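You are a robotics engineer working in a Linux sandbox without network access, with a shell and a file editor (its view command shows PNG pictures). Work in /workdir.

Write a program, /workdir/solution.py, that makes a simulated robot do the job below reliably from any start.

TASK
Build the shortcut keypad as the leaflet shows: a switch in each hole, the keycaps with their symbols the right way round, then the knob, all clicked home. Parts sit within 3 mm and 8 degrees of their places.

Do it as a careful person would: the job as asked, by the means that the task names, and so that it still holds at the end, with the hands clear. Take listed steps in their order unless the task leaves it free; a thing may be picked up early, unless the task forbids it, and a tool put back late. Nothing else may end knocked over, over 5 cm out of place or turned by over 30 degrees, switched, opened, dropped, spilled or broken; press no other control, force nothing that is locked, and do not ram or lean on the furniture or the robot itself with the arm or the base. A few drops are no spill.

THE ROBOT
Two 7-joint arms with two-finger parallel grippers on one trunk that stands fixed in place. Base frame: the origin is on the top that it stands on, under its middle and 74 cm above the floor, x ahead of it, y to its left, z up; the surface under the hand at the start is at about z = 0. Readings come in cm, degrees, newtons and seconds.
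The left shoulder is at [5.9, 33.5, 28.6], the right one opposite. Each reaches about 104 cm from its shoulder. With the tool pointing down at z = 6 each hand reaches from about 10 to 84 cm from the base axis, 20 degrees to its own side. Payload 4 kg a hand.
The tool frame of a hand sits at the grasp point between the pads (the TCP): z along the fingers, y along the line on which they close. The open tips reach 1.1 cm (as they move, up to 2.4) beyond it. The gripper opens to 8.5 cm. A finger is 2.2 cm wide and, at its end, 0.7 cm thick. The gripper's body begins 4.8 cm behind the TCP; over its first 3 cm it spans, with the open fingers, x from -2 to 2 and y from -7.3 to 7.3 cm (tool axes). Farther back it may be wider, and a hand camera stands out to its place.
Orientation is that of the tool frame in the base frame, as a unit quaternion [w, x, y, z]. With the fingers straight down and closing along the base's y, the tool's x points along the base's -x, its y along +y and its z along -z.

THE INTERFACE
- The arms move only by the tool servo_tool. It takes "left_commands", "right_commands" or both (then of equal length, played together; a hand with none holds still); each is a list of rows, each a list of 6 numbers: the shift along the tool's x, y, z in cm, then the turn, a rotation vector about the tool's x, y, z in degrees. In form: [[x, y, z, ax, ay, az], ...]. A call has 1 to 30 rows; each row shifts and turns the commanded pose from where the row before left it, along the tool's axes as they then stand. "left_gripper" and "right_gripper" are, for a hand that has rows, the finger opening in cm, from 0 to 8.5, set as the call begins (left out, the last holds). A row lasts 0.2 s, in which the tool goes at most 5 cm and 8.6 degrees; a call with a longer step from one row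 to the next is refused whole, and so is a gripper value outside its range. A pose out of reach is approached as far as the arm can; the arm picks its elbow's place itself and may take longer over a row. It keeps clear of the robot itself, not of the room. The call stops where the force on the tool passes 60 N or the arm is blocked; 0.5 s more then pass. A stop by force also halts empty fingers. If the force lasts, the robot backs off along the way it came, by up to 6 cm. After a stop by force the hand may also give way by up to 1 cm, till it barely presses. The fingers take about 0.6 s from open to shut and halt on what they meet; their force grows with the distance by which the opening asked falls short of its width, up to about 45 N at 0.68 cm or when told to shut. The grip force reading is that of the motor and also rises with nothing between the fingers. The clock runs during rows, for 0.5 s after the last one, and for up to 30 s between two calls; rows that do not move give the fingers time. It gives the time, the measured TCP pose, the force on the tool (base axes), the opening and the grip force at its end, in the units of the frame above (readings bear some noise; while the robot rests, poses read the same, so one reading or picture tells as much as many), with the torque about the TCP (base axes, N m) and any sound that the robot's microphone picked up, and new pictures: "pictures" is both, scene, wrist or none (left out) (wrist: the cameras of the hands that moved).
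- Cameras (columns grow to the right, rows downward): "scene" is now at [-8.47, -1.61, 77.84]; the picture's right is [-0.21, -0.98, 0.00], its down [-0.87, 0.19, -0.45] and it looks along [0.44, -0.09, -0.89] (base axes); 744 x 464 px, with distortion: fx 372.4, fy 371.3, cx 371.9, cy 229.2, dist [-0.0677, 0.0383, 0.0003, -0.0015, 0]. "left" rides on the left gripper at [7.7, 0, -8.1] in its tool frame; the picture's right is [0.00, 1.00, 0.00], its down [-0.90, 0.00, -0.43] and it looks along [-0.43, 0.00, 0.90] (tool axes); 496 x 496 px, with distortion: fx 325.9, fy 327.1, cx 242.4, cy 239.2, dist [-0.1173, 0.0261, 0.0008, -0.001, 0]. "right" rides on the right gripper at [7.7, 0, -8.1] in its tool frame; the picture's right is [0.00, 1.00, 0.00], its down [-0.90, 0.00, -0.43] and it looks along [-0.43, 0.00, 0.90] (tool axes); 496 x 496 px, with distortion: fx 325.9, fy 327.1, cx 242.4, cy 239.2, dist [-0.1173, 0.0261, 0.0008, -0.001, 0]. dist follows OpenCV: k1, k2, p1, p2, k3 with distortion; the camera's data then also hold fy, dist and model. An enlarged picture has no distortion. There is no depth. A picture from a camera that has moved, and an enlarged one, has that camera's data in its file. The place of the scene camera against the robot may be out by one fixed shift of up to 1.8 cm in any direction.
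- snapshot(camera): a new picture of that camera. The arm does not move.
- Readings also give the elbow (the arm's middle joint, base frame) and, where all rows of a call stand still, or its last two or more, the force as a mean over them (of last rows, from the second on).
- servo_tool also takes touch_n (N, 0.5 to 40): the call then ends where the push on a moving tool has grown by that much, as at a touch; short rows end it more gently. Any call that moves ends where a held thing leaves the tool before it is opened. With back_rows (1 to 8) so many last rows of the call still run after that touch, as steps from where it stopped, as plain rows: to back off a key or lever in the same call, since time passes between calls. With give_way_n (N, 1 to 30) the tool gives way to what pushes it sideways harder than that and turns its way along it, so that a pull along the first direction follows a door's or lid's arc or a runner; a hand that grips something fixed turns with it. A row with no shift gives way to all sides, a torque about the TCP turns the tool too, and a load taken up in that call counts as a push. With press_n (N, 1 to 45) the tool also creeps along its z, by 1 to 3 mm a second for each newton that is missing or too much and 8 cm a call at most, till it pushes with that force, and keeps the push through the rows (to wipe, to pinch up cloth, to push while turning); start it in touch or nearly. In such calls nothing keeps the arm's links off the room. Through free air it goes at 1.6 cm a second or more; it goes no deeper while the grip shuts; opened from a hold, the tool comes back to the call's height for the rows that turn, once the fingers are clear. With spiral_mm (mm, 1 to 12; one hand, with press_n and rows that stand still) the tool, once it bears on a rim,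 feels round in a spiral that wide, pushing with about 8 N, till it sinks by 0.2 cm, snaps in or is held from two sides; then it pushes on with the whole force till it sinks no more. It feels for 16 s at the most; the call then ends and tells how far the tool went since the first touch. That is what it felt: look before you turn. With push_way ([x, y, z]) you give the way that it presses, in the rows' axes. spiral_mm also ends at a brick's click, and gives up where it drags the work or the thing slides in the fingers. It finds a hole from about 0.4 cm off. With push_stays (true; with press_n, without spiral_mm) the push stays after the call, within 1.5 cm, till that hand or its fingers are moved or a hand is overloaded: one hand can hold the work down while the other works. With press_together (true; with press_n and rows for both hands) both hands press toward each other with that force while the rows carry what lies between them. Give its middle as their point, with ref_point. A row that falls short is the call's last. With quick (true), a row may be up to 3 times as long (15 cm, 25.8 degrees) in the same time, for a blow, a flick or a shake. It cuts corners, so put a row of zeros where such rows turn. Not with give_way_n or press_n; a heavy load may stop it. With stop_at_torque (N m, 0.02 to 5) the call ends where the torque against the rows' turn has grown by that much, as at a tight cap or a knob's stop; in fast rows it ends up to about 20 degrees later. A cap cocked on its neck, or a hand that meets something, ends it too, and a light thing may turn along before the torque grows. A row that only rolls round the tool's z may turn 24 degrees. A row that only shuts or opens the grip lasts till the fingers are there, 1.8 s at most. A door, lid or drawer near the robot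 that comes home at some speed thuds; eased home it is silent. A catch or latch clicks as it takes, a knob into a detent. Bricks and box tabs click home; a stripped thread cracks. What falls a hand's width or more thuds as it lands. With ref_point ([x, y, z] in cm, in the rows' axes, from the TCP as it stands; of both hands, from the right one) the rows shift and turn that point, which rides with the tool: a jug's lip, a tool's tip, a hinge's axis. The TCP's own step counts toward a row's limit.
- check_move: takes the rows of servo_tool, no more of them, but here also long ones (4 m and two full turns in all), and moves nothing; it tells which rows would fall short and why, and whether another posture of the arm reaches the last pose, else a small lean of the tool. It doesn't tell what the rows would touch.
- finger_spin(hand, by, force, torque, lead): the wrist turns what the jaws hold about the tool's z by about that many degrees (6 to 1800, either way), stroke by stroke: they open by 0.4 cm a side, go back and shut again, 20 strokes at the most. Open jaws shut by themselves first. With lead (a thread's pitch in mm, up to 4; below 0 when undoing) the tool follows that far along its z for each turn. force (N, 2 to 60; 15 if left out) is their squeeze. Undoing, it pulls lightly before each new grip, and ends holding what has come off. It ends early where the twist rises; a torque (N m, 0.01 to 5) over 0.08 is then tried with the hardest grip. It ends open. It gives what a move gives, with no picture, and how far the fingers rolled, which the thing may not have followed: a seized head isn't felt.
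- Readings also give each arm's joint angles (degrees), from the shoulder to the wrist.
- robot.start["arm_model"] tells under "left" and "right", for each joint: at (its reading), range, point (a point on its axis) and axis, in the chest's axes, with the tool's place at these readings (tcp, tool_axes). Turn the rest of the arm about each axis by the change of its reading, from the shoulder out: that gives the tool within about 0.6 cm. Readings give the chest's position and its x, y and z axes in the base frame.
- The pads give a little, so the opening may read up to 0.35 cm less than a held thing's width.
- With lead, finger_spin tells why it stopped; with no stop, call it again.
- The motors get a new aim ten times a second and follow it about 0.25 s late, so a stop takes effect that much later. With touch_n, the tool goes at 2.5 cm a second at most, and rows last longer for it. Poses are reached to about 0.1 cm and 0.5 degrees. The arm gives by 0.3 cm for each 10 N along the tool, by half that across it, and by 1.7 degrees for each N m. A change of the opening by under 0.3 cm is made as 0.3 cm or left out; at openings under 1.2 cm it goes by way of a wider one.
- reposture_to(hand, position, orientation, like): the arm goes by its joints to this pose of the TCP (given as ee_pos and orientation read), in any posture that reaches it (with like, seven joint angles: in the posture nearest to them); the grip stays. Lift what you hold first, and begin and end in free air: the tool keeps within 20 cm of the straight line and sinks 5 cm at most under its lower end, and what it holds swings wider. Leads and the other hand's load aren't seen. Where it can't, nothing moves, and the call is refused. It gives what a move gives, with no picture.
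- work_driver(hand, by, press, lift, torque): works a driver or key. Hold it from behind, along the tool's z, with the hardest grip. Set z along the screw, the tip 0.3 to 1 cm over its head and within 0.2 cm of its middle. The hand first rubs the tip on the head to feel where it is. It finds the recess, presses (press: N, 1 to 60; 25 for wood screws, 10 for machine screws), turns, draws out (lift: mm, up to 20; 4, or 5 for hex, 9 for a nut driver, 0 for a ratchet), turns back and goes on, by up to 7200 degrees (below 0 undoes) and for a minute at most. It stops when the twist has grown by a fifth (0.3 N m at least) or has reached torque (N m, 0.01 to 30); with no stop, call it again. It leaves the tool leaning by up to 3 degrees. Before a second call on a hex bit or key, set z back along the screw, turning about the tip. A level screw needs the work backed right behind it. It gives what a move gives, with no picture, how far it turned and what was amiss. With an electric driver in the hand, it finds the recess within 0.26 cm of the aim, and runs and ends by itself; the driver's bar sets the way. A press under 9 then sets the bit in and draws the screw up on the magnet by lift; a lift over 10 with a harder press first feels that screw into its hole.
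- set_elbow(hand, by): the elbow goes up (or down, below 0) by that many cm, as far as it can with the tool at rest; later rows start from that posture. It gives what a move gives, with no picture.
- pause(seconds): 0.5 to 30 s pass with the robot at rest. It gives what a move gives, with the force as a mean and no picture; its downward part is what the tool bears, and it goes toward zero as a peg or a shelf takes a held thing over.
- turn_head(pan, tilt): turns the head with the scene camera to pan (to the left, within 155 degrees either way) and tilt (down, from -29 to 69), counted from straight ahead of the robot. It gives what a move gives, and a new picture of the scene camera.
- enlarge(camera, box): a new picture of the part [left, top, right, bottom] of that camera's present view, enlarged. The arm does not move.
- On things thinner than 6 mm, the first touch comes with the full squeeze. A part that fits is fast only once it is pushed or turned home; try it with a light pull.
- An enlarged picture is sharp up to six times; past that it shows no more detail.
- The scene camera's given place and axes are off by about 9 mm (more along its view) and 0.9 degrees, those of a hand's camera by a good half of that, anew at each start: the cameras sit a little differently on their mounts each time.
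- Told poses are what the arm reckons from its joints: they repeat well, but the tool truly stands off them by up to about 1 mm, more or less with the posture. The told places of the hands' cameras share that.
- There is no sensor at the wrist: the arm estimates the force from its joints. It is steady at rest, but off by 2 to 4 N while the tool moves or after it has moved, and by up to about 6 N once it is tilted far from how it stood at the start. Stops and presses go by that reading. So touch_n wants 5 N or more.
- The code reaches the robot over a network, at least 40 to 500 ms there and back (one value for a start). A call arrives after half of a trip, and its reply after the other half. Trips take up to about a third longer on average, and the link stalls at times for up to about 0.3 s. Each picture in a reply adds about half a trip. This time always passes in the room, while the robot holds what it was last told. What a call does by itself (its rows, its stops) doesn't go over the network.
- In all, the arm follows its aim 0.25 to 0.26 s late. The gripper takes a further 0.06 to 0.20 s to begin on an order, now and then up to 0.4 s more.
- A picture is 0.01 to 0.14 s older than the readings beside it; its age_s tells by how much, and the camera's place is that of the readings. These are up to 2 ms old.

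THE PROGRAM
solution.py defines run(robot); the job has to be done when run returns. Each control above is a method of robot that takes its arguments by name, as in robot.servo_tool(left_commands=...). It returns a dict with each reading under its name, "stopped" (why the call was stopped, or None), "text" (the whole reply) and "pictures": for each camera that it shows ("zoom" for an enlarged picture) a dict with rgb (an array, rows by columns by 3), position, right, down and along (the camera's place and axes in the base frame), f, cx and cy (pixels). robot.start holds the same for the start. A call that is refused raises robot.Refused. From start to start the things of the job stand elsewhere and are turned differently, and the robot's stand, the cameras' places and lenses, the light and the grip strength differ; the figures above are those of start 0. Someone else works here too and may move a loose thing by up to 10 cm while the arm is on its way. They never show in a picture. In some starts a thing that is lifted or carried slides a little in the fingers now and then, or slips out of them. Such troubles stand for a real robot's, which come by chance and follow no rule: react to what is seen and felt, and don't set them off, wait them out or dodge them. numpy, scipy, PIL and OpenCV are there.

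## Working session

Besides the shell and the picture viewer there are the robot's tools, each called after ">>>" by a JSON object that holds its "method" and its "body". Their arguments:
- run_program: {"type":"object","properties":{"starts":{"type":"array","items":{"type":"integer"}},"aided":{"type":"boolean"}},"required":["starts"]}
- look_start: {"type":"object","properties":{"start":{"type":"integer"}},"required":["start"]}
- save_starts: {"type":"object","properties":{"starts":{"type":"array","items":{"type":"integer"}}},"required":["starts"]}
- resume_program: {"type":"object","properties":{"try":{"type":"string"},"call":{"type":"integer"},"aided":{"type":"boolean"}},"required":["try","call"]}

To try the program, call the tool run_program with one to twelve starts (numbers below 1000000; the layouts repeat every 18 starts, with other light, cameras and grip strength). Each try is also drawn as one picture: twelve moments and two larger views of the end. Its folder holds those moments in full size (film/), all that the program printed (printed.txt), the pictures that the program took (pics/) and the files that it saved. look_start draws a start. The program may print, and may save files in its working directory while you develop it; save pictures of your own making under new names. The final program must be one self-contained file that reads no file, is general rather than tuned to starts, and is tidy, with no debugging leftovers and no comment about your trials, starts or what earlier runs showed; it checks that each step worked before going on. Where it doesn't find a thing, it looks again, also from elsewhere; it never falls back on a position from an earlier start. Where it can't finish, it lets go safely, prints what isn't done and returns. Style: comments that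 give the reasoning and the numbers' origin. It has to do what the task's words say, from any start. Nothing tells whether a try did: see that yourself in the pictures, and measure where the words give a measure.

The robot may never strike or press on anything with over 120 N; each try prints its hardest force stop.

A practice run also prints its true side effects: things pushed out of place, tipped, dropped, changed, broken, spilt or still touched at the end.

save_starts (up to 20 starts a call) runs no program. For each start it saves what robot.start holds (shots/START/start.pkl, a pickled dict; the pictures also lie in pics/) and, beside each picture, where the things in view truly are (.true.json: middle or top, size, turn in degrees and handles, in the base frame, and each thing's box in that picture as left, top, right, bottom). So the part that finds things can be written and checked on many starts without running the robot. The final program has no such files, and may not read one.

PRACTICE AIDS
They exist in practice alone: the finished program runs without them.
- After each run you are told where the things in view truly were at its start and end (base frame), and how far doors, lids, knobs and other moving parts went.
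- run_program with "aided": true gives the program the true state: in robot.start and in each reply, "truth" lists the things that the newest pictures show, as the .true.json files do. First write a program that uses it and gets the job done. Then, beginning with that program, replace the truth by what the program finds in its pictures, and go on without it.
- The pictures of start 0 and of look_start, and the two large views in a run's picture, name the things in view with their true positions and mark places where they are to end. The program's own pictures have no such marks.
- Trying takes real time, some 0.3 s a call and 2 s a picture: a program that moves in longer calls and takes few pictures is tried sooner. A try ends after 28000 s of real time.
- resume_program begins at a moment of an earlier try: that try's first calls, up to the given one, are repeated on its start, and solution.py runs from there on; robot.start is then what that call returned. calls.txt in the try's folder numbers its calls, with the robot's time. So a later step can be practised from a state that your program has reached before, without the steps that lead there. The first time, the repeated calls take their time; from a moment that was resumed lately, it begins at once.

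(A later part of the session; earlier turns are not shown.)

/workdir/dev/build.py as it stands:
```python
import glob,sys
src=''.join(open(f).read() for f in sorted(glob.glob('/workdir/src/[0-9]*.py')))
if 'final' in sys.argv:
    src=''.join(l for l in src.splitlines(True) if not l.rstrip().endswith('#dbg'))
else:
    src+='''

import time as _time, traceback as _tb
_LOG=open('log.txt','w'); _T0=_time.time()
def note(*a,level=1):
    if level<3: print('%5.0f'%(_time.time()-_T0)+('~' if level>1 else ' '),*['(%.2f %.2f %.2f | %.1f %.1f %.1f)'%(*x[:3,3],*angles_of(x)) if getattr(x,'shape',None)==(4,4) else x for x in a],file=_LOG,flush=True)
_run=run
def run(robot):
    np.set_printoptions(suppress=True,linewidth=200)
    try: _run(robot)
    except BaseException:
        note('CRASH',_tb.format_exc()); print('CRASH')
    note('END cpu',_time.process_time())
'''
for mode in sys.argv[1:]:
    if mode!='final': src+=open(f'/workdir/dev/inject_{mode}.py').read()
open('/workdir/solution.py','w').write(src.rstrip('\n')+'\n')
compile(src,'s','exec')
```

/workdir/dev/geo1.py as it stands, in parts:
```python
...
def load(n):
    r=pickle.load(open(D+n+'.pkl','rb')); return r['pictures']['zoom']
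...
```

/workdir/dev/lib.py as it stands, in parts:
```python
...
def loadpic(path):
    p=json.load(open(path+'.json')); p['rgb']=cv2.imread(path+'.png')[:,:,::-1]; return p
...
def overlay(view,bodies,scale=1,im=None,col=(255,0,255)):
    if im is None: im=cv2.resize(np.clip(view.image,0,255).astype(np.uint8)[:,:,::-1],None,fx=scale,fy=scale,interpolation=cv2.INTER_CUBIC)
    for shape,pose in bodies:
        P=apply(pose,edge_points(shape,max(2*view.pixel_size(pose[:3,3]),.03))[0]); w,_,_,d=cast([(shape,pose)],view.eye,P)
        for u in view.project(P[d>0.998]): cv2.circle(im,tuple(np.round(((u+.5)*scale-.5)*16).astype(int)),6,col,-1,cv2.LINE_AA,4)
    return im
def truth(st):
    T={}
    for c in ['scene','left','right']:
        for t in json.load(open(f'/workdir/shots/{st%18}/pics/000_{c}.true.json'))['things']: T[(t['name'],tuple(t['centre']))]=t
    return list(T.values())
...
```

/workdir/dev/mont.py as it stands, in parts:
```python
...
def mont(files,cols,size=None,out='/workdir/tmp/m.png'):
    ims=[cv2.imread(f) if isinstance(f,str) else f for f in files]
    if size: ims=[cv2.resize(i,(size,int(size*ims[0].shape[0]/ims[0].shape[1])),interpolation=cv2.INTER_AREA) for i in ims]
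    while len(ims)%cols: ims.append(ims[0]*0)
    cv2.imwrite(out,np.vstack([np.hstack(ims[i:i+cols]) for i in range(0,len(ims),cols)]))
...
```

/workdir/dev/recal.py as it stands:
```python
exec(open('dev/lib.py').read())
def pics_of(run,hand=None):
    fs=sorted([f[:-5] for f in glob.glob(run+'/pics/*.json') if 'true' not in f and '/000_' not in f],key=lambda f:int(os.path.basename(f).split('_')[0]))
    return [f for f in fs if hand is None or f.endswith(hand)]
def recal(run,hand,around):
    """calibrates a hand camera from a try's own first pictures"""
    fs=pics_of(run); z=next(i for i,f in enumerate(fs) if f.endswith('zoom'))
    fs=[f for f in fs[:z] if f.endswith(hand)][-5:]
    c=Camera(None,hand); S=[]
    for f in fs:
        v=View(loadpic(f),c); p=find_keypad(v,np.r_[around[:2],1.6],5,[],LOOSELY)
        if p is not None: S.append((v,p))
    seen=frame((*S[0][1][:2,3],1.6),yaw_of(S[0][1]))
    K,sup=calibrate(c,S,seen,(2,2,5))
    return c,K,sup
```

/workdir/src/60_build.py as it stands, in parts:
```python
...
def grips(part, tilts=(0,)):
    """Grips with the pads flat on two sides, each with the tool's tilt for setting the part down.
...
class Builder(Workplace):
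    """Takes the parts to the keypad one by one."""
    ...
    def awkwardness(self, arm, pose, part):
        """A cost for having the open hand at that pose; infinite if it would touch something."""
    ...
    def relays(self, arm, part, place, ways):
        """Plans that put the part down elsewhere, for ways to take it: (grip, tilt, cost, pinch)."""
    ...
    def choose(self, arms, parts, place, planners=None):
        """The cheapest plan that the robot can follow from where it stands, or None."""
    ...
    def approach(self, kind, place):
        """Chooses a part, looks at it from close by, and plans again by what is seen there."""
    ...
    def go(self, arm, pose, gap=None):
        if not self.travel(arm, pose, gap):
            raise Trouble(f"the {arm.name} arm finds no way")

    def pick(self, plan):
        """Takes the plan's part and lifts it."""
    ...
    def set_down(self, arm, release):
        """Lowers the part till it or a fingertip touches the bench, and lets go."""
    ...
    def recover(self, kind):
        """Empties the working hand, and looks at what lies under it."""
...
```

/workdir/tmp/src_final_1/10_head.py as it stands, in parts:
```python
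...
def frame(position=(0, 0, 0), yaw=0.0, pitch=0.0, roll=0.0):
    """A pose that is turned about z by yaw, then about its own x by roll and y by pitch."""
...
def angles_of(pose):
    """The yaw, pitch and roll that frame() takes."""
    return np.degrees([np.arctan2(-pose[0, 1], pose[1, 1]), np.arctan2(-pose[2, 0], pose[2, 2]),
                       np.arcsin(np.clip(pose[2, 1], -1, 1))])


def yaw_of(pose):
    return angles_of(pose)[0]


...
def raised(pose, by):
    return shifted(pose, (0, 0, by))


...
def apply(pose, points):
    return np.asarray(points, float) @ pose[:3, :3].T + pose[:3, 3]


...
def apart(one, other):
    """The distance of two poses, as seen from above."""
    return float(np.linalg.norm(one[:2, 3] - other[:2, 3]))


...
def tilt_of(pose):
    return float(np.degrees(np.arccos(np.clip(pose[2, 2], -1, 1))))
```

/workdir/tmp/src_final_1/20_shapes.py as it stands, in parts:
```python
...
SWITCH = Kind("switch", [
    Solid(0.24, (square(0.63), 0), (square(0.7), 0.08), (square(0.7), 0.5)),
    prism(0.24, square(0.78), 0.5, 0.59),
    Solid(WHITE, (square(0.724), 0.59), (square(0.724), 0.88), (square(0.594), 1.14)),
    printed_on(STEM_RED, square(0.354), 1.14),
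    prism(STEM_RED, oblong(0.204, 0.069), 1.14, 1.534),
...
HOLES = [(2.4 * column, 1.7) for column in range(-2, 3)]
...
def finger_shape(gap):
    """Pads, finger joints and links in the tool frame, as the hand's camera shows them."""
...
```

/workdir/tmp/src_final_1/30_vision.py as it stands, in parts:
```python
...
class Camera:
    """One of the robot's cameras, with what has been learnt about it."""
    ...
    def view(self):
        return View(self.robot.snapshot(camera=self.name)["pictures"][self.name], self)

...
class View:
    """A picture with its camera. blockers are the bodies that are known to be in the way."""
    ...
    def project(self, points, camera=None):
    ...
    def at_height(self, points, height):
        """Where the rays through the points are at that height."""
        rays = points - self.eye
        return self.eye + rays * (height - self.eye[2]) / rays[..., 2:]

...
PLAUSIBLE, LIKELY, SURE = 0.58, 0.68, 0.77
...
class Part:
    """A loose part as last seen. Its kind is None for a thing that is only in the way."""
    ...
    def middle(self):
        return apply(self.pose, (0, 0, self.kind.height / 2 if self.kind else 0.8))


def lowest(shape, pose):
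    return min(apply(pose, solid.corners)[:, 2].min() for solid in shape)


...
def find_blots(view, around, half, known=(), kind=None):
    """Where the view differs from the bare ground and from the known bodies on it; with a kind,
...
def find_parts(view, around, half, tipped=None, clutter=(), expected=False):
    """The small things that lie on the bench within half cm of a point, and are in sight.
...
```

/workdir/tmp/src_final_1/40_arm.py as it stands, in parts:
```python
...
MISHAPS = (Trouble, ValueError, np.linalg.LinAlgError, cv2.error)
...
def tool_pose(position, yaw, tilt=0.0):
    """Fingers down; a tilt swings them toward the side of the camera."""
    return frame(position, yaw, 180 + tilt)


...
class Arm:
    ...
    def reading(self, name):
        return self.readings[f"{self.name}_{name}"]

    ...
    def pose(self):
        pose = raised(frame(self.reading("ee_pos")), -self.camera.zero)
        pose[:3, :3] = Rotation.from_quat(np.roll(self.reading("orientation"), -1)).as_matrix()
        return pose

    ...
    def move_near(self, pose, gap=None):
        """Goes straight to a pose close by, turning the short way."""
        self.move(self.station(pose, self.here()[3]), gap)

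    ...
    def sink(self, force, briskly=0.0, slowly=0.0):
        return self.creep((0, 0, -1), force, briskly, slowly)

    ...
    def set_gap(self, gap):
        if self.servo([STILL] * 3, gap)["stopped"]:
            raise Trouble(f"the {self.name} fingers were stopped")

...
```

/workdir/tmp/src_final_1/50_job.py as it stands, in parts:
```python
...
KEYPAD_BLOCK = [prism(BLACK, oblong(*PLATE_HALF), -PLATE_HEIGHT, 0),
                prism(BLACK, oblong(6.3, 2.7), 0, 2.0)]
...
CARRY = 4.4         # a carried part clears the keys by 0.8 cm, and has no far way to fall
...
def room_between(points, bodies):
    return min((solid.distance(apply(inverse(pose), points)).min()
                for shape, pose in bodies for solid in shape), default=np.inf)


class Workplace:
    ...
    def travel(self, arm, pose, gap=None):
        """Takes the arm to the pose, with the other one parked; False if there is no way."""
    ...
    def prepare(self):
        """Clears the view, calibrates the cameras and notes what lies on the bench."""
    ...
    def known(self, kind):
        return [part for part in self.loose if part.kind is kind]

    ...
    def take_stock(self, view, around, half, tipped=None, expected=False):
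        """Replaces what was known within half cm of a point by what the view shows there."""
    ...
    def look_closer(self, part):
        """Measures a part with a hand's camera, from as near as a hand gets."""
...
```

View /workdir/tmp/m.png

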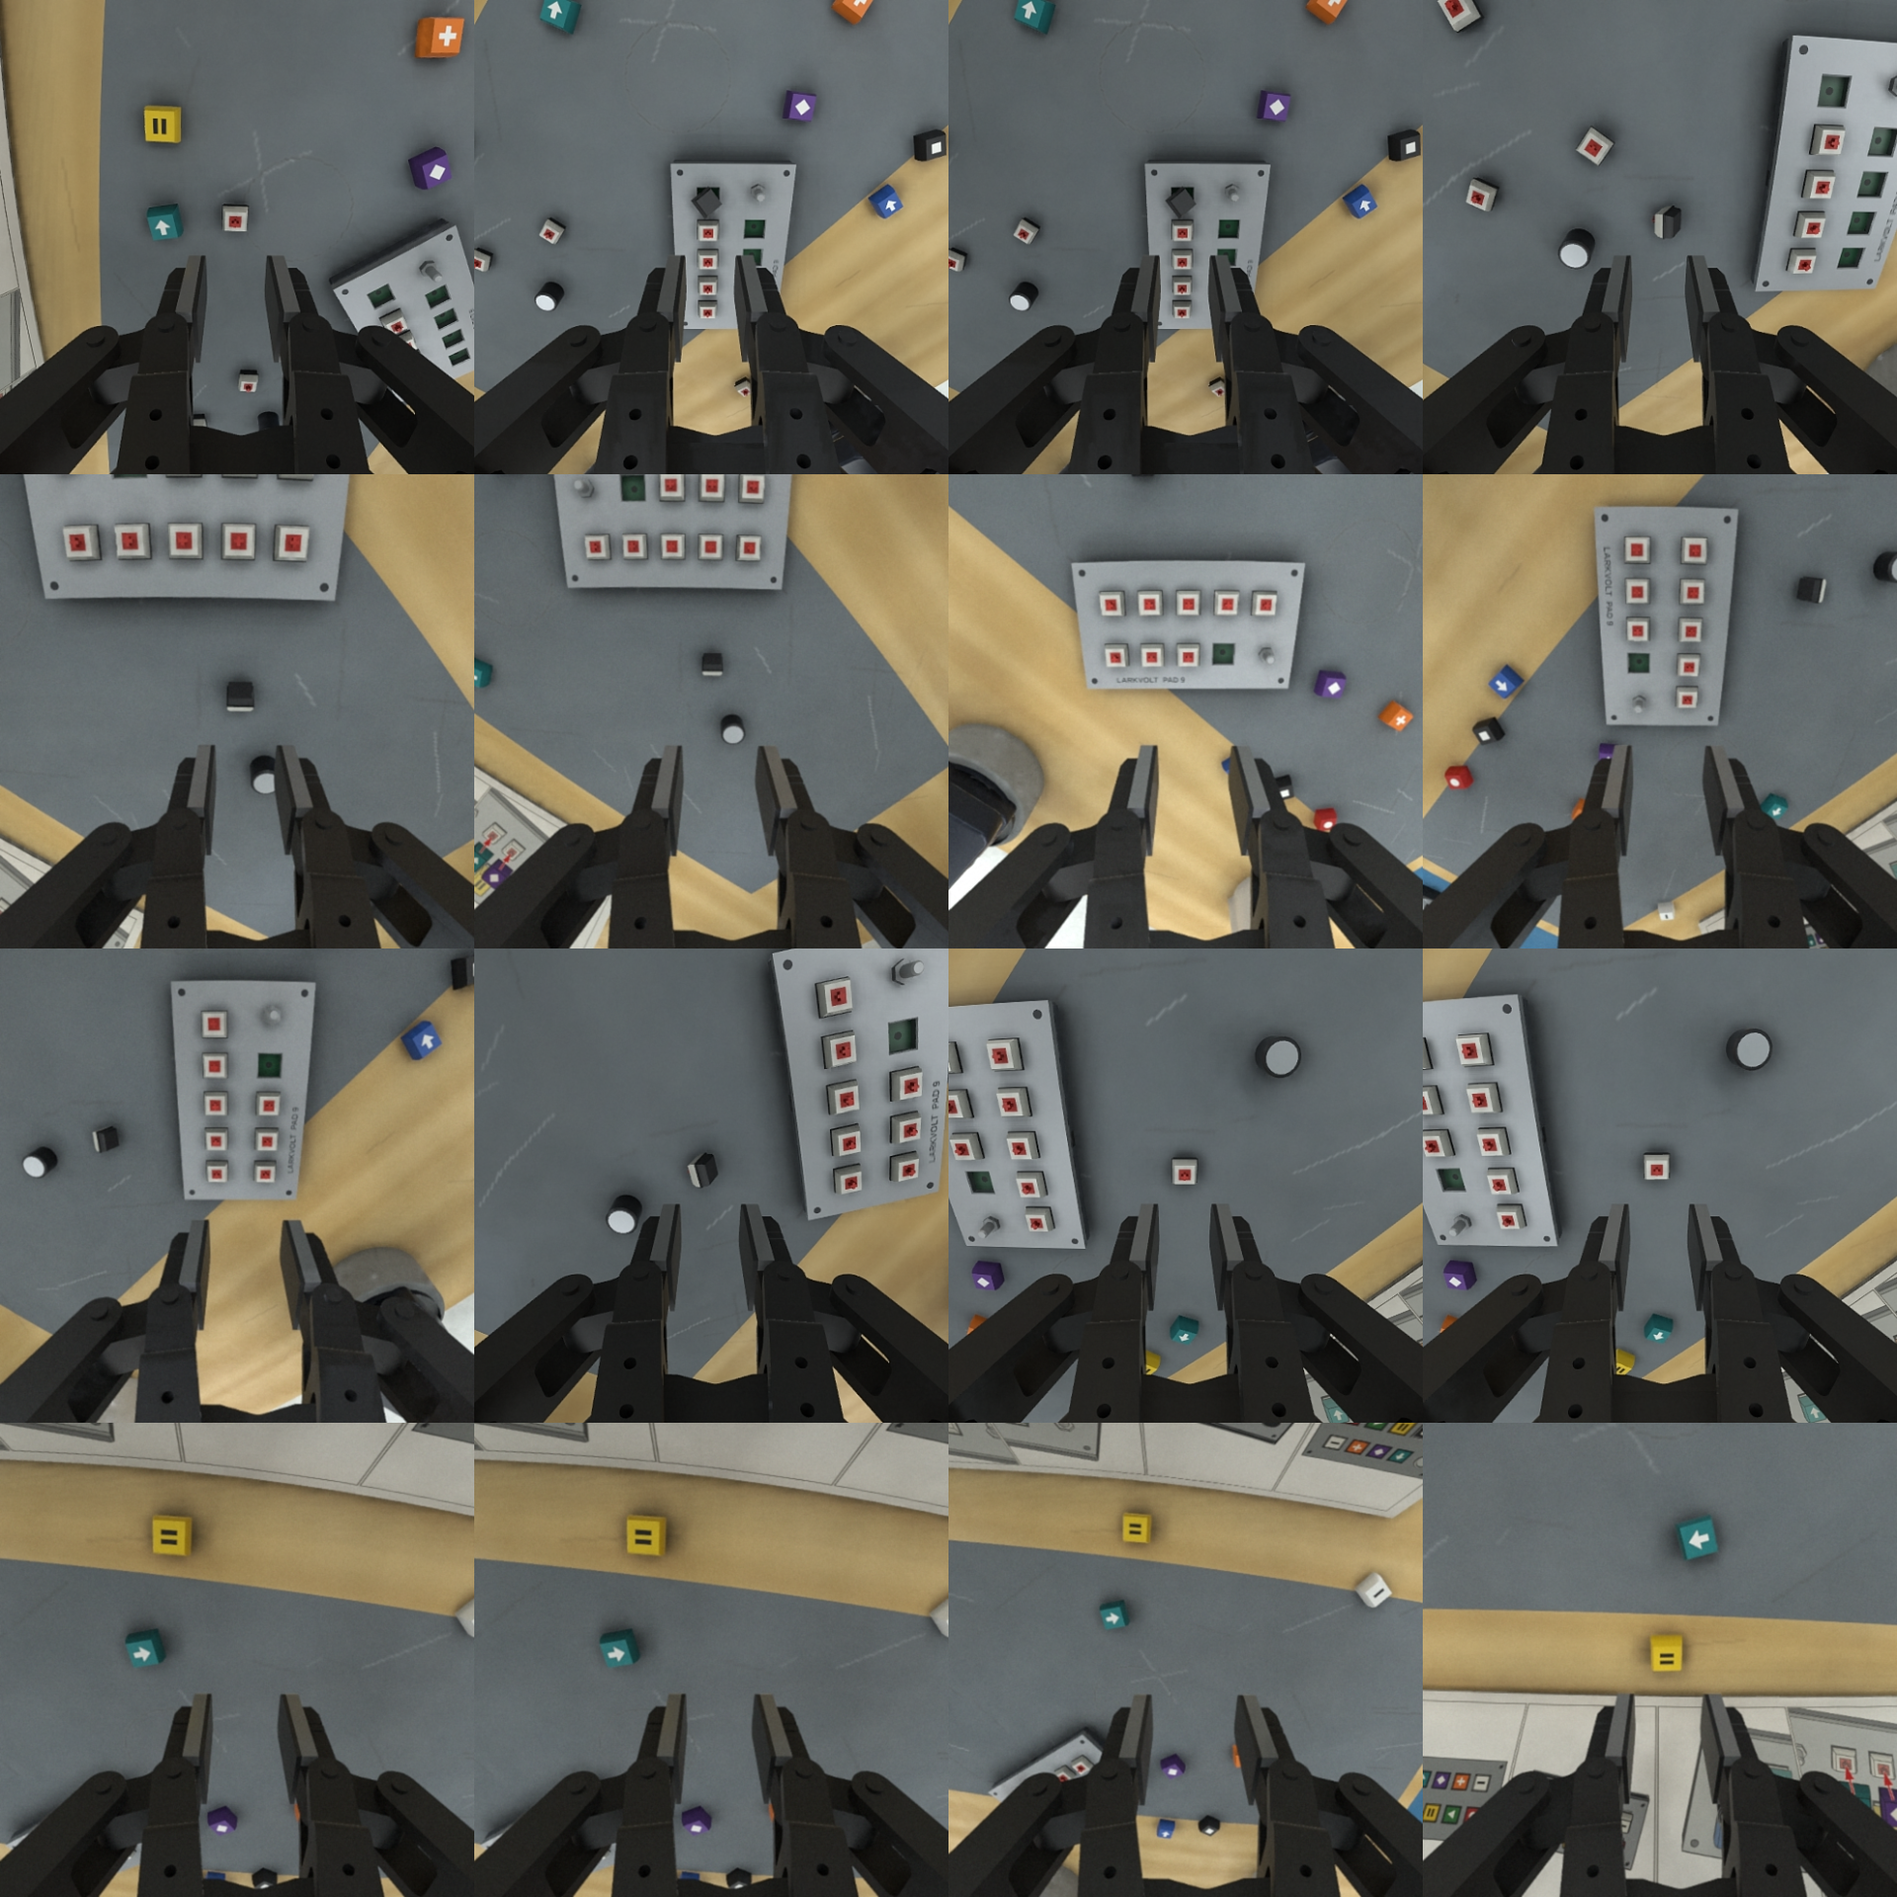

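```bash
cd /workdir && cat > tmp/t.py <<'E'
exec(open('dev/recal.py').read())
run='runs/032_start12015'
for hand,names in (('right',['302_right','667_right']),('left',['457_left','461_left','643_left','649_left'])):
    LEVEL=0
    c,K,sup=recal(run,hand,(21.6,-4.3)); print(hand,K[:3,3].round(2),sup,c.white)
    if hand=='right':
        v=View(loadpic(run+'/pics/302_right'),c); P=v.at_height(v.eye+v.pose[:3,2],0.8); print(P)
    for n in names:
        v=View(loadpic(run+'/pics/'+n),c); LEVEL=3
        print(n,v.project(P).round())
        r=find_parts(v,P,3,SWITCH,expected=True)
        print([(p.kind and p.kind.name,p.middle.round(1).tolist(),round(tilt_of(p.pose)),round(np.degrees(np.arctan2(p.pose[1,2],p.pose[0,2]))),round(p.score,2)) for p in r])
        if n in('457_left',):
            top,bare,heat=find_blots.dbg; print(heat.max())
            im=np.hstack([top[...,::-1],bare[...,::-1],np.dstack([heat*500]*3)]).clip(0,255).astype(np.uint8)
            cv2.imwrite(f'tmp/m.png',cv2.resize(im,None,fx=4,fy=4))
E
python tmp/t.py 2>&1 | cut -c1-330; cat dev/survey_test.py | cut -c1-200; cat dev/stray_set.py | cut -c1-200
```

```text
right [21.62 -4.17  1.6 ] 0.9431400910125334 191.28831217629954
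[27.23244201  5.43120568  0.8       ]
302_right [242. 239.]
   blot [27.   4.4] [('switch', 100, 0.66, (0.51, 0.56, [0.91])), ('switch', 136, 0.58, (0.57, 0.34, [0.82]))]
[('switch', [27.3, 4.8, 0.8], 100, 44, 0.66)]
667_right [227. 242.]
   blot [27.   4.3] [('switch', 105, 0.67, (0.58, 0.5, [0.94])), ('switch', 138, 0.65, (0.69, 0.49, [0.77]))]
[('switch', [27.1, 4.8, 0.7], 105, 46, 0.67)]
left [21.79 -4.3   1.6 ] 0.9581454810404402 215.59466083082728
457_left [263. 245.]
   blot [27.   4.2] [('switch', 137, 0.6, (0.77, 0.79, [0.23])), ('switch', 179, 0.55, (0.76, 0.7, [0.19]))]
[('switch', [27.1, 4.3, 0.7], 137, 45, 0.6)]
0.59066516
461_left [258. 208.]
   blot [27.1  4.2] [('switch', 100, 0.74, (0.7, 0.57, [0.96])), ('switch', 136, 0.7, (0.74, 0.89, [0.46]))]
[('switch', [27.4, 4.6, 0.7], 100, 44, 0.74)]
643_left [419. 109.]
   blot [27.   4.2] [('switch', 101, 0.73, (0.71, 0.67, [0.81])), ('switch', 179, 0.65, (0.74, 0.91, [0.29]))]
[('switch', [27.4, 4.5, 0.7], 101, 45, 0.73)]
649_left [102. 209.]
   blot [27.   4.1] [('switch', 137, 0.67, (0.72, 0.75, [0.55])), ('switch', 137, 0.57, (0.75, 0.53, [0.43]))]
[('switch', [26.8, 4.3, 0.7], 137, 150, 0.67)]
exec(open('dev/lib.py').read())
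# regression of the first survey of runs: scores of the true parts, false parts, unknown things
for run in sys.argv[1:]:
    C=cams(run); st=int(run.split('start')[1]); txt=open(run+'/log.txt').read()
    m=re.findall(r'leaflet \[(.*?)\]',txt)[-1].split(); stand=frame((float(m[0]),float(m[1]),0),float(m[2]))
    m=re.search(r'calibrate scene.*\[\s*([\d.]+)\.?\]',txt); C['scene'].white=float(m[1]) if m else 220
    Z=[f[:-5] for f in sorted(glob.glob(run+'/pics/*_zoom.json'),key=lambda f:int(os.path.basename(f).split('_')[0])) if json.load(open(f))['position'][2]>50][1:10]
    W=Workplace.__new__(Workplace); W.loose=[]; W.clutter=[]; W.fitted=[]; W.stand=stand; W.keypad=C['K']
    t=time.time()
    for f,(x,y) in zip(Z,itertools.product((13,42,71),(-31,0,31))): W.take_stock(View(loadpic(f),C['scene']),np.array([x,y,.8]),16)
    P=[p for p in W.loose if p.kind]; T=[t_ for t_ in truth(st) if 'key' in t_['name'] and 'keypad' not in t_['name'] or 'knob' in t_['name']]
    false=[(p.kind.name,p.middle[:2].round(),round(p.score,2)) for p in P if min(np.linalg.norm(p.middle[:2]-t_["centre"][:2]) for t_ in T)>1 and p.kind.name[:3] not in "kno tea ora pur"]
    print(run,len(P),'of',len(T),'low',[(p.kind.name[:3],round(p.score,2)) for p in sorted(P,key=lambda p:p.score)[:4]],'false',false,'unknown',len(W.loose)-len(P),round(time.time()-t),'s')
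exec(open("dev/lib.py").read()); LEVEL=0
old=dict(globals()); exec(open('tmp/vision_old.py').read(),old)
def piclist(run): return [f[:-5] for f in sorted(glob.glob(run+'/pics/*.json'),key=lambda f:int(os.path.basename(f).split('_')[0])) if 'true' not in f and '/000' not in f]
def views(run):
    C=cams(run); st=int(run.split('start')[1]); s=pickle.load(open(f'shots/{st%18}/start.pkl','rb')); pics=piclist(run)
    z=[i for i,f in enumerate(pics) if 'zoom' in f and json.load(open(f+'.json'))['position'][2]<50]
    L=open(run+'/log.txt').read().splitlines(); H=[]; K=C["K"]
    for j,l in enumerate(L):
        if '=== step' in l: n=int(l.split()[3])
        if m:=re.search(r'keypad fit \((.*?)\|(.*?)\) (\S+)',l):
            K=frame(np.array(m[1].split(),float),float(m[2].split()[0]))
        if ' held [' in l: H.append((n,K))
    H.append((n,K)); z.append(len(pics)); 
    for k in range(1,len(z)):
        n,K=H[k]; cnt=0
        for f in pics[z[k-1]+3:z[k]]:
            h=f.split('_')[-1]
            if h not in C or h=='scene': continue
            v=View(loadpic(f),C[h])
            if not (17<v.eye[2]<26 and apart(v.pose,K)<16 and v.pose[2,2]<-.85) or cnt>=6: continue
            tool=v.told@inverse(View(s['pictures'][h],lens()).told)@tool_of(s,h)
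            if apart(tool,K)>9: continue
            v.blockers=[(finger_shape(3.0),tool)]
            P=measure_keypad(v,K,STEPS[:n])
            if P is not None: cnt+=1; yield f,v,P,n
for run in sys.argv[1:]:
    for f,v,K,n in views(run):
        kind=STEPS[n][0]; out=[]
        for g in (old['find_stray'],find_stray):
            t=time.time(); p=g(v,kind,K,STEPS[:n])
            out.append(('-' if p is None else '%.1f %.1f %.1f t%.0f s%.2f'%(*apply(inverse(K),p.middle),tilt_of(p.pose),p.score))+' %.0fs'%(time.time()-t))
        print(f[5:].replace('/pics',''),n,kind.name[:6],' | '.join(out),flush=True)
```

View /workdir/tmp/m.png

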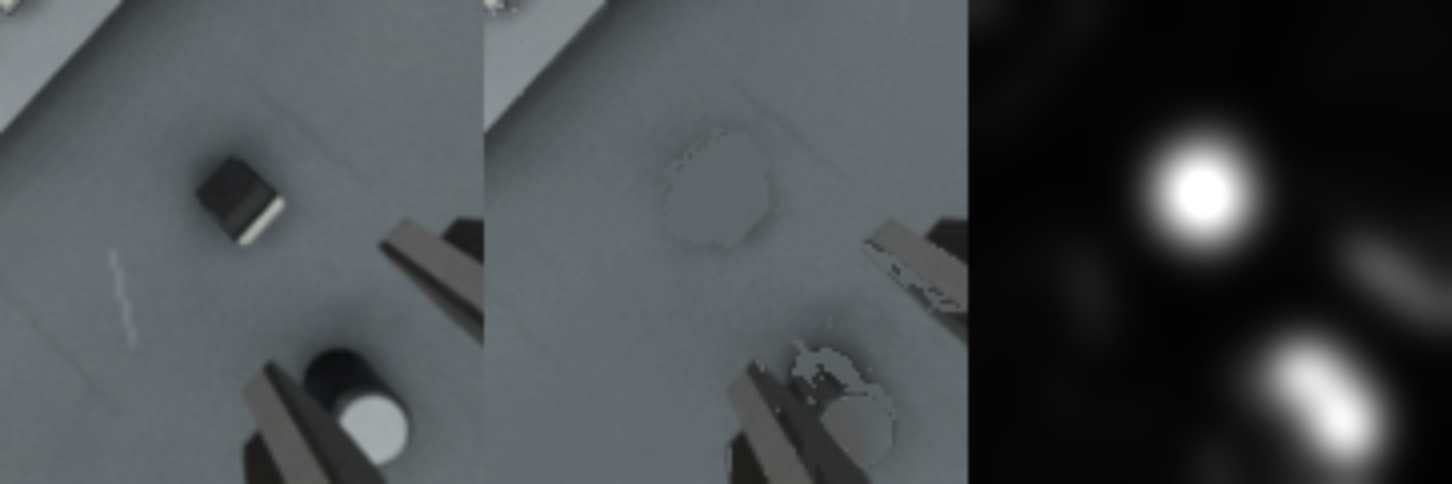

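```bash
cd /workdir && cat > dev/tipped_set.py <<'E'
exec(open('dev/recal.py').read()); LEVEL=0
# close looks in which the thing at mid-picture is no upright part
out=[]
for run in sys.argv[2:]:
    st=int(run.split('start')[1]); K0=[t for t in truth(st) if 'keypad' in t['name']][0]['centre']
    if st==4002: K0=(50.4,-13.1)
    fs=pics_of(run); z=next(i for i,f in enumerate(fs) if f.endswith('zoom'))
    C={h:recal(run,h,K0) for h in ('left','right')}
    for i,f in enumerate(fs[z:],z):
        h=f.split('_')[-1]
        if h not in C or fs[i-1].endswith('zoom') and json.load(open(fs[i-1]+'.json'))['position'][2]<50: continue
        c,K,_=C[h]; v=View(loadpic(f),c); P=v.at_height(v.eye+v.pose[:3,2],0.8)
        if v.eye[2]>23 or room_between([P],[(KEYPAD_BLOCK,K)])<2: continue
        blots,ground=find_blots(v,P,2.5)
        if not blots: continue
        r=find_parts(v,P,2.5)
        if r and r[0].score<SURE:
            out.append((f,c,P)); print(f,r[0].kind and r[0].kind.name,round(r[0].score,2),flush=True)
pickle.dump([(f,c.mount,c.tint,c.white,P) for f,c,P in out],open(sys.argv[1],'wb'))
E
(python dev/tipped_set.py tmp/tip_a.pkl runs/031_start{108,218,602,805,914,1114} > tmp/tip_a.txt 2>&1 &
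python dev/tipped_set.py tmp/tip_b.pkl runs/031_start1205 runs/032_start{3009,4002,7014,12015} > tmp/tip_b.txt 2>&1; wait); cat tmp/tip_a.txt tmp/tip_b.txt
```

```text
runs/031_start108/pics/675_left None 0.0
runs/031_start108/pics/677_left None 0.0
runs/031_start218/pics/487_left None 0.0
runs/031_start805/pics/459_left None 0.0
runs/031_start805/pics/485_left None 0.0
runs/031_start805/pics/497_left None 0.0
runs/031_start805/pics/523_left None 0.0
runs/031_start805/pics/532_right None 0.0
runs/031_start914/pics/284_right None 0.0
runs/031_start914/pics/424_left switch 0.75
runs/031_start914/pics/459_left None 0.0
runs/031_start914/pics/476_left None 0.0
runs/031_start914/pics/481_left None 0.0
runs/031_start1114/pics/301_right None 0.0
runs/031_start1114/pics/454_right None 0.0
runs/031_start1114/pics/480_right None 0.0
runs/031_start1114/pics/485_right None 0.0
runs/031_start1114/pics/511_right None 0.0
runs/031_start1114/pics/527_left None 0.0
runs/031_start1114/pics/553_left None 0.0
runs/031_start1114/pics/558_left None 0.0
runs/031_start1114/pics/632_right None 0.0
runs/032_start4002/pics/543_right None 0.0
runs/032_start4002/pics/630_right None 0.0
runs/032_start7014/pics/311_right None 0.0
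runs/032_start7014/pics/497_right None 0.0
runs/032_start7014/pics/522_right None 0.0
runs/032_start7014/pics/527_right None 0.0
runs/032_start7014/pics/552_right None 0.0
runs/032_start7014/pics/560_right None 0.0
runs/032_start12015/pics/302_right None 0.0
runs/032_start12015/pics/409_right switch 0.76
runs/032_start12015/pics/411_right switch 0.76
runs/032_start12015/pics/457_left None 0.0
runs/032_start12015/pics/667_right None 0.0
```

```bash
cd /workdir && cat > dev/tipped_eval.py <<'E'
exec(open('dev/recal.py').read()); LEVEL=0
S=pickle.load(open('tmp/tip_a.pkl','rb'))+pickle.load(open('tmp/tip_b.pkl','rb'))
ims=[]
for f,mount,tint,white,P in S:
    if '108' in f: continue
    c=Camera(None,'x'); c.mount,c.tint,c.white=mount,tint,white
    v=View(loadpic(f),c); t=time.time()
    r=find_parts(v,P,2.5,SWITCH,expected=True); p=r[0]
    print(f[14:].replace('/pics',''),p.kind and (round(tilt_of(p.pose)),round(np.degrees(np.arctan2(p.pose[1,2],p.pose[0,2]))),round(p.score,2),p.dbg,p.middle.round(2).tolist()),'%.1fs'%(time.time()-t),flush=True)
    x,y=v.project(p.middle).round().astype(int)
    im=overlay(v,[(p.kind.shape,p.pose)] if p.kind else [],4)[4*(y-27):4*(y+27),4*(x-27):4*(x+27)].copy()
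    cv2.putText(im,f[14:].replace('/pics','').split('_')[0]+' %d %.2f'%(tilt_of(p.pose),p.score),(2,14),0,.5,(255,255,255),1); ims.append(im)
mont(ims,9,out=sys.argv[1])
E
python dev/tipped_eval.py tmp/m1.png
```

```text
218/487_left (101, 17, 0.85, (0.75, 0.84, [0.96]), [34.64, -10.84, 0.75]) 0.4s
805/459_left (100, -13, 0.79, (0.68, 0.74, [0.94]), [36.1, 1.52, 0.73]) 0.3s
805/485_left (137, 179, 0.61, (0.78, 0.88, [0.17]), [46.28, -4.03, 0.7]) 0.4s
805/497_left (140, 179, 0.84, (0.64, 0.93, [0.96]), [46.08, -4.1, 0.73]) 0.4s
805/523_left (99, -90, 0.75, (0.62, 0.69, [0.93]), [39.6, -11.25, 0.74]) 0.3s
805/532_right (99, -89, 0.76, (0.68, 0.68, [0.92]), [39.4, -11.15, 0.73]) 0.3s
914/284_right (102, -118, 0.92, (0.8, 0.97, [0.97]), [40.98, 6.11, 0.74]) 0.3s
914/424_left (0, -55, 0.75, (0.56, 0.78, [0.91]), [13.47, -12.57, 0.77]) 0.4s
914/459_left (99, -119, 0.79, (0.67, 0.77, [0.92]), [40.68, 6.11, 0.75]) 0.3s
914/476_left (100, -89, 0.8, (0.7, 0.76, [0.93]), [36.05, -8.61, 0.71]) 0.3s
914/481_left (99, -89, 0.77, (0.73, 0.65, [0.93]), [36.05, -8.68, 0.75]) 0.3s
1114/301_right (101, -30, 0.86, (0.82, 0.82, [0.96]), [52.12, -13.57, 0.73]) 0.3s
1114/454_right (101, -29, 0.85, (0.81, 0.76, [0.96]), [52.13, -13.59, 0.72]) 0.3s
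1114/480_right None 0.4s
1114/485_right (179, -102, 0.65, (0.76, 0.94, [0.24]), [56.44, -12.68, 0.77]) 0.4s
1114/511_right (101, -167, 0.91, (0.82, 0.93, [0.98]), [37.0, -2.05, 0.73]) 0.4s
1114/527_left (137, 45, 0.6, (0.67, 0.97, [0.15]), [24.3, 2.28, 0.7]) 0.4s
1114/553_left (101, 48, 0.9, (0.78, 0.94, [0.97]), [35.03, -7.12, 0.71]) 0.4s
1114/558_left (100, -166, 0.83, (0.68, 0.88, [0.94]), [36.9, -1.98, 0.72]) 0.3s
1114/632_right (100, 55, 0.8, (0.71, 0.76, [0.94]), [35.1, -7.19, 0.73]) 0.3s
4002/543_right (141, 71, 0.92, (0.8, 1.0, [0.96]), [33.86, -15.33, 0.68]) 0.4s
4002/630_right (78, 106, 0.91, (0.76, 0.99, [0.98]), [47.32, -21.29, 0.85]) 0.3s
7014/311_right (101, -77, 0.92, (0.81, 0.98, [0.97]), [44.2, -18.76, 0.73]) 0.4s
7014/497_right (100, -77, 0.83, (0.71, 0.82, [0.95]), [44.22, -18.81, 0.73]) 0.3s
7014/522_right (180, -7, 0.61, (0.78, 0.76, [0.28]), [56.31, -13.92, 0.77]) 0.4s
7014/527_right (180, 47, 0.67, (0.77, 1.0, [0.24]), [56.28, -13.67, 0.8]) 0.4s
7014/552_right (101, 92, 0.88, (0.81, 0.86, [0.97]), [56.17, -8.66, 0.72]) 0.4s
7014/560_right (100, 94, 0.86, (0.75, 0.89, [0.95]), [56.14, -8.62, 0.72]) 0.3s
12015/302_right (100, 44, 0.66, (0.51, 0.56, [0.91]), [27.29, 4.78, 0.75]) 0.4s
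12015/409_right (0, 76, 0.76, (0.47, 0.85, [0.96]), [8.77, 6.26, 0.77]) 0.4s
12015/411_right (0, 73, 0.76, (0.47, 0.87, [0.95]), [8.77, 6.26, 0.77]) 0.4s
12015/457_left None 0.4s
12015/667_right (138, 45, 0.65, (0.69, 0.49, [0.77]), [26.94, 4.42, 0.7]) 0.4s
```

View /workdir/tmp/m1.png

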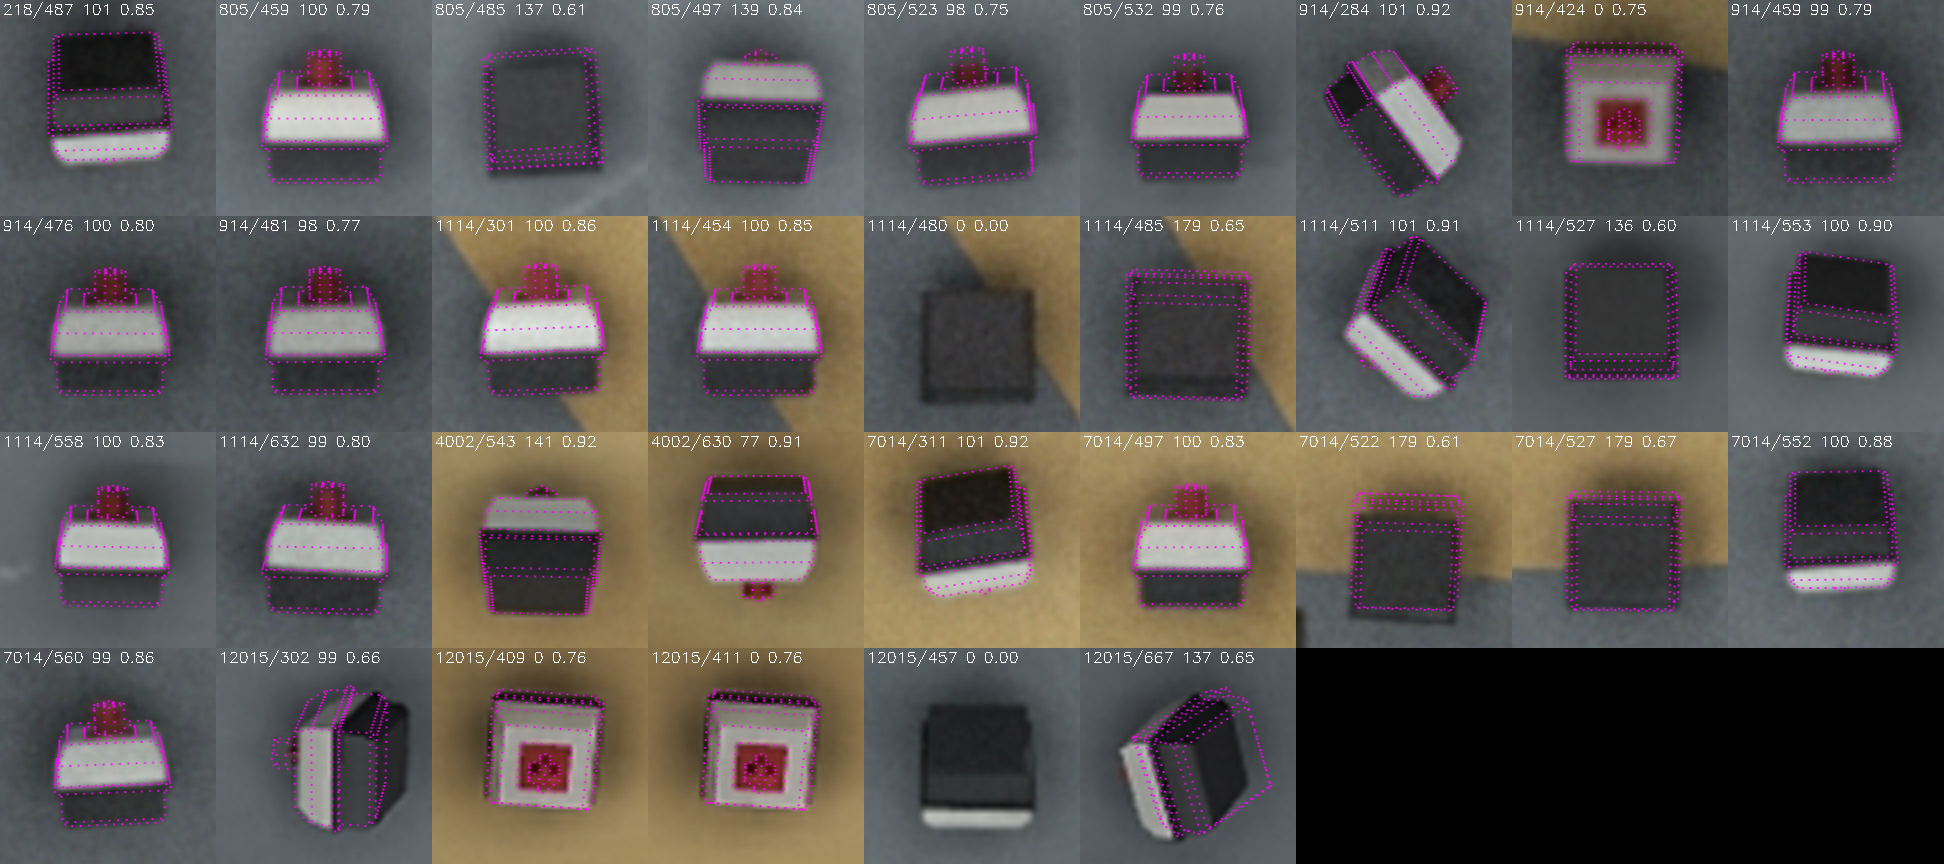

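```bash
cd /workdir && cat > dev/inject_swing.py <<'E'


# practice only: tips a switch over and rights it, again and again
SHOTS=True
def _shot(arm,tag):
    if not SHOTS: return
    v=arm.view(enlarged=True); im=v.picture['rgb']; h,w=im.shape[:2]
    cv2.imwrite(f'{tag}.png',cv2.resize(np.asarray(im)[:,:,::-1],(300,300),interpolation=cv2.INTER_AREA))
def _build(self):
    self.prepare(); place=HOLES[0]
    part=min(self.known(SWITCH),key=lambda p:apart(p.pose,self.keypad))
    others=[p for p in self.known(SWITCH) if p is not part]
    for p in others: p.kind=None; p.pose=frame((*p.pose[:2,3],0)); p.score=0
    spot=part.middle
    def only(near):
        ks=self.known(SWITCH)
        if not ks: return None
        best=min(ks,key=lambda p:np.linalg.norm(p.middle-near))
        for p in ks:
            if p is not best: p.kind=None; p.pose=frame((*p.pose[:2,3],0)); p.score=0
        return best
    for n in range(26):
        try:
            part=only(spot)
            if part is None:
                self.look_closer(Part(SWITCH,frame((*spot[:2],0)),1)); part=only(spot)
            if part is None or np.linalg.norm(part.middle-spot)>5: note('LOST'); return
            lean=tilt_of(part.pose)
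            if lean<10:
                def tip(arm,part,place):
                    return self.relays(arm,part,place,[(g,-40,self.awkwardness(arm,g,part),0.0) for g,_ in grips(part,(48,))])
                plan=self.choose(self.arms,[part],place,[tip])
                self.go(plan.arm,plan.lookout,plan.opening)
                self.take_stock(plan.arm.view(),part.middle,4,None,expected=True); part=only(part.middle)
                plan=self.choose([plan.arm],[part],place,[tip])
                self.pick(plan); spot=apply(plan.release@plan.arm.load[1],(0,0,.7)); self.set_down(plan.arm,plan.release)
                p=only(spot); note('TIPPED',p and round(tilt_of(p.pose)))
                continue
            plan=self.approach(SWITCH,place); arm=plan.arm; lean=tilt_of(plan.part.pose)
            self.pick(plan); _shot(arm,f's{n:02d}_a')
            kind,held=arm.load; spot=apply(plan.release@held,(0,0,.7))
            self.go(arm,raised(plan.release,CARRY)); _shot(arm,f's{n:02d}_b'); g0=arm.gap
            arm.sink(7,briskly=CARRY-1.0,slowly=1.6); _shot(arm,f's{n:02d}_c')
            note('  down',arm.pose,'part low',round(lowest(kind.shape,arm.pose@held),2),'tip low',round(lowest(finger_shape(arm.gap),arm.pose),2),g0,arm.gap,arm.reading('force'))
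            arm.set_gap(min(max(arm.gap,1.4)+0.65,8.5)); _shot(arm,f's{n:02d}_d'); arm.load=None
            arm.move_near(raised(arm.pose,6)); self.astray=False
            self.travel(arm,tool_pose((*spot[:2],9),yaw_of(arm.pose)))
            self.take_stock(arm.view(),spot,6,kind,expected=True); p=only(spot)
            note('SWING',n,'from',round(lean),'tilts',round(angles_of(plan.grip)[1]%360-180),round(angles_of(plan.release)[1]%360-180),'->',p and (round(tilt_of(p.pose)),round(p.score,2),(p.middle-spot).round(1)))
        except MISHAPS as m:
            note('TROUBLE',repr(m)); self.recover(SWITCH); self.astray=False
Builder.build=_build
E
python dev/build.py swing
```

```text
(no output)
```

>>> {"method": "run_program", "body": {"starts": [1,13], "aided": true}}

```text
start 1: the program ran to its end; ended at 706 s after 594 calls; force stops 0; side effects: none; picture: runs/033_start1/film.png
truly, at the start (base frame, cm): shortcut keypad middle [43.5, -5.2, 1.5], turned -3.0 degrees; key mechanism middle [43.6, 5.7, 0.8], turned 117.0 degrees; key mechanism middle [44.2, -23.0, 0.8], turned -117.0 degrees; key mechanism middle [38.3, -12.7, 0.8], turned -179.0 degrees; key mechanism middle [53.3, -12.6, 0.8], turned -47.0 degrees; key mechanism middle [17.1, -10.0, 0.8], turned 138.0 degrees; key mechanism middle [26.7, 0.4, 0.8], turned 43.0 degrees; key mechanism middle [15.5, 9.8, 0.8], turned -69.0 degrees; key mechanism middle [14.4, -15.2, 0.8], turned 44.0 degrees; key mechanism middle [38.3, 4.7, 0.8], turned 43.0 degrees; red keycap middle [67.0, -15.2, 0.6], turned -22.0 degrees; green keycap middle [76.7, -6.7, 0.6], turned 82.0 degrees; yellow keycap middle [67.7, 1.9, 0.6], turned -67.0 degrees; black keycap middle [53.8, -7.8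, 0.6], turned 65.0 degrees; blue keycap middle [54.6, -2.9, 0.6], turned 77.0 degrees; white keycap middle [72.9, 12.8, 0.6], turned -94.0 degrees
truly, at the end (base frame, cm): shortcut keypad middle [36.7, -5.4, 1.5], turned 0.0 degrees; key mechanism middle [43.6, 5.7, 0.8], turned 117.0 degrees; key mechanism middle [44.2, -23.0, 0.8], turned -117.0 degrees; key mechanism middle [25.0, -5.6, 0.8], turned 84.0 degrees; key mechanism middle [53.3, -12.6, 0.8], turned -47.0 degrees; key mechanism middle [17.1, -10.0, 0.8], turned 138.0 degrees; key mechanism middle [26.7, 0.4, 0.8], turned 43.0 degrees; key mechanism middle [15.5, 9.8, 0.8], turned -69.0 degrees; key mechanism middle [14.4, -15.2, 0.8], turned 44.0 degrees; key mechanism middle [38.3, 4.7, 0.8], turned 43.0 degrees; red keycap middle [67.0, -15.2, 0.6], turned -22.0 degrees; green keycap middle [76.7, -6.7, 0.6], turned 82.0 degrees; yellow keycap middle [67.7, 1.9, 0.6], turned -67.0 degrees; black keycap middle [53.8, -7.8, 0.6], turned 65.0 degrees; blue keycap middle [54.6, -2.9, 0.6], turned 77.0 degrees; white keycap middle [72.9, 12.8, 0.6], turned -94.0 degrees
CRASH

start 13: the program ran to its end; ended at 406 s after 298 calls; force stops 0; side effects: none; picture: runs/033_start13/film.png
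truly, at the start (base frame, cm): shortcut keypad middle [48.2, -16.2, 1.5], turned 84.0 degrees; key mechanism middle [36.9, -1.7, 0.8], turned -177.0 degrees; key mechanism middle [38.2, -7.4, 0.8], turned -69.0 degrees; key mechanism middle [30.5, 4.5, 0.8], turned 128.0 degrees; key mechanism middle [49.0, -1.6, 0.8], turned -56.0 degrees; key mechanism middle [27.9, 11.4, 0.8], turned 12.0 degrees; key mechanism middle [44.3, 1.6, 0.8], turned 5.0 degrees; key mechanism middle [56.8, -17.7, 0.8], turned -120.0 degrees; key mechanism middle [22.7, 9.1, 0.8], turned 74.0 degrees; key mechanism middle [31.3, 11.6, 0.8], turned -170.0 degrees; red keycap middle [70.4, 5.4, 0.6], turned 123.0 degrees; green keycap middle [69.5, -13.4, 0.6], turned 179.0 degrees; yellow keycap middle [55.0, -3.4, 0.6], turned -83.0 degrees; black keycap middle [64.5, -15.0, 0.6], turned -61.0 degrees; blue keycap middle [60.9, -4.0, 0.6], turned -21.0 degrees; white keycap middle [69.5, -1.6, 0.6], turned -159.0 degrees
truly, at the end (base frame, cm): shortcut keypad middle [48.2, -16.2, 1.5], turned 84.0 degrees; key mechanism middle [36.9, -1.7, 0.8], turned -177.0 degrees; key mechanism middle [38.2, -7.4, 0.8], turned -69.0 degrees; key mechanism middle [30.5, 4.5, 0.8], turned 128.0 degrees; key mechanism middle [49.0, -1.6, 0.8], turned -56.0 degrees; key mechanism middle [27.9, 11.4, 0.8], turned 12.0 degrees; key mechanism middle [44.3, 1.6, 0.8], turned 5.0 degrees; key mechanism middle [60.6, -7.9, 0.7], turned 84.0 degrees; key mechanism middle [22.7, 9.1, 0.8], turned 74.0 degrees; key mechanism middle [31.3, 11.6, 0.8], turned -170.0 degrees; red keycap middle [70.4, 5.4, 0.6], turned 123.0 degrees; green keycap middle [69.5, -13.4, 0.6], turned 179.0 degrees; yellow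 keycap middle [55.0, -3.4, 0.6], turned -83.0 degrees; black keycap middle [64.5, -15.0, 0.6], turned -61.0 degrees; blue keycap middle [60.9, -4.0, 0.6], turned -21.0 degrees; white keycap middle [69.5, -1.6, 0.6], turned -159.0 degrees
```

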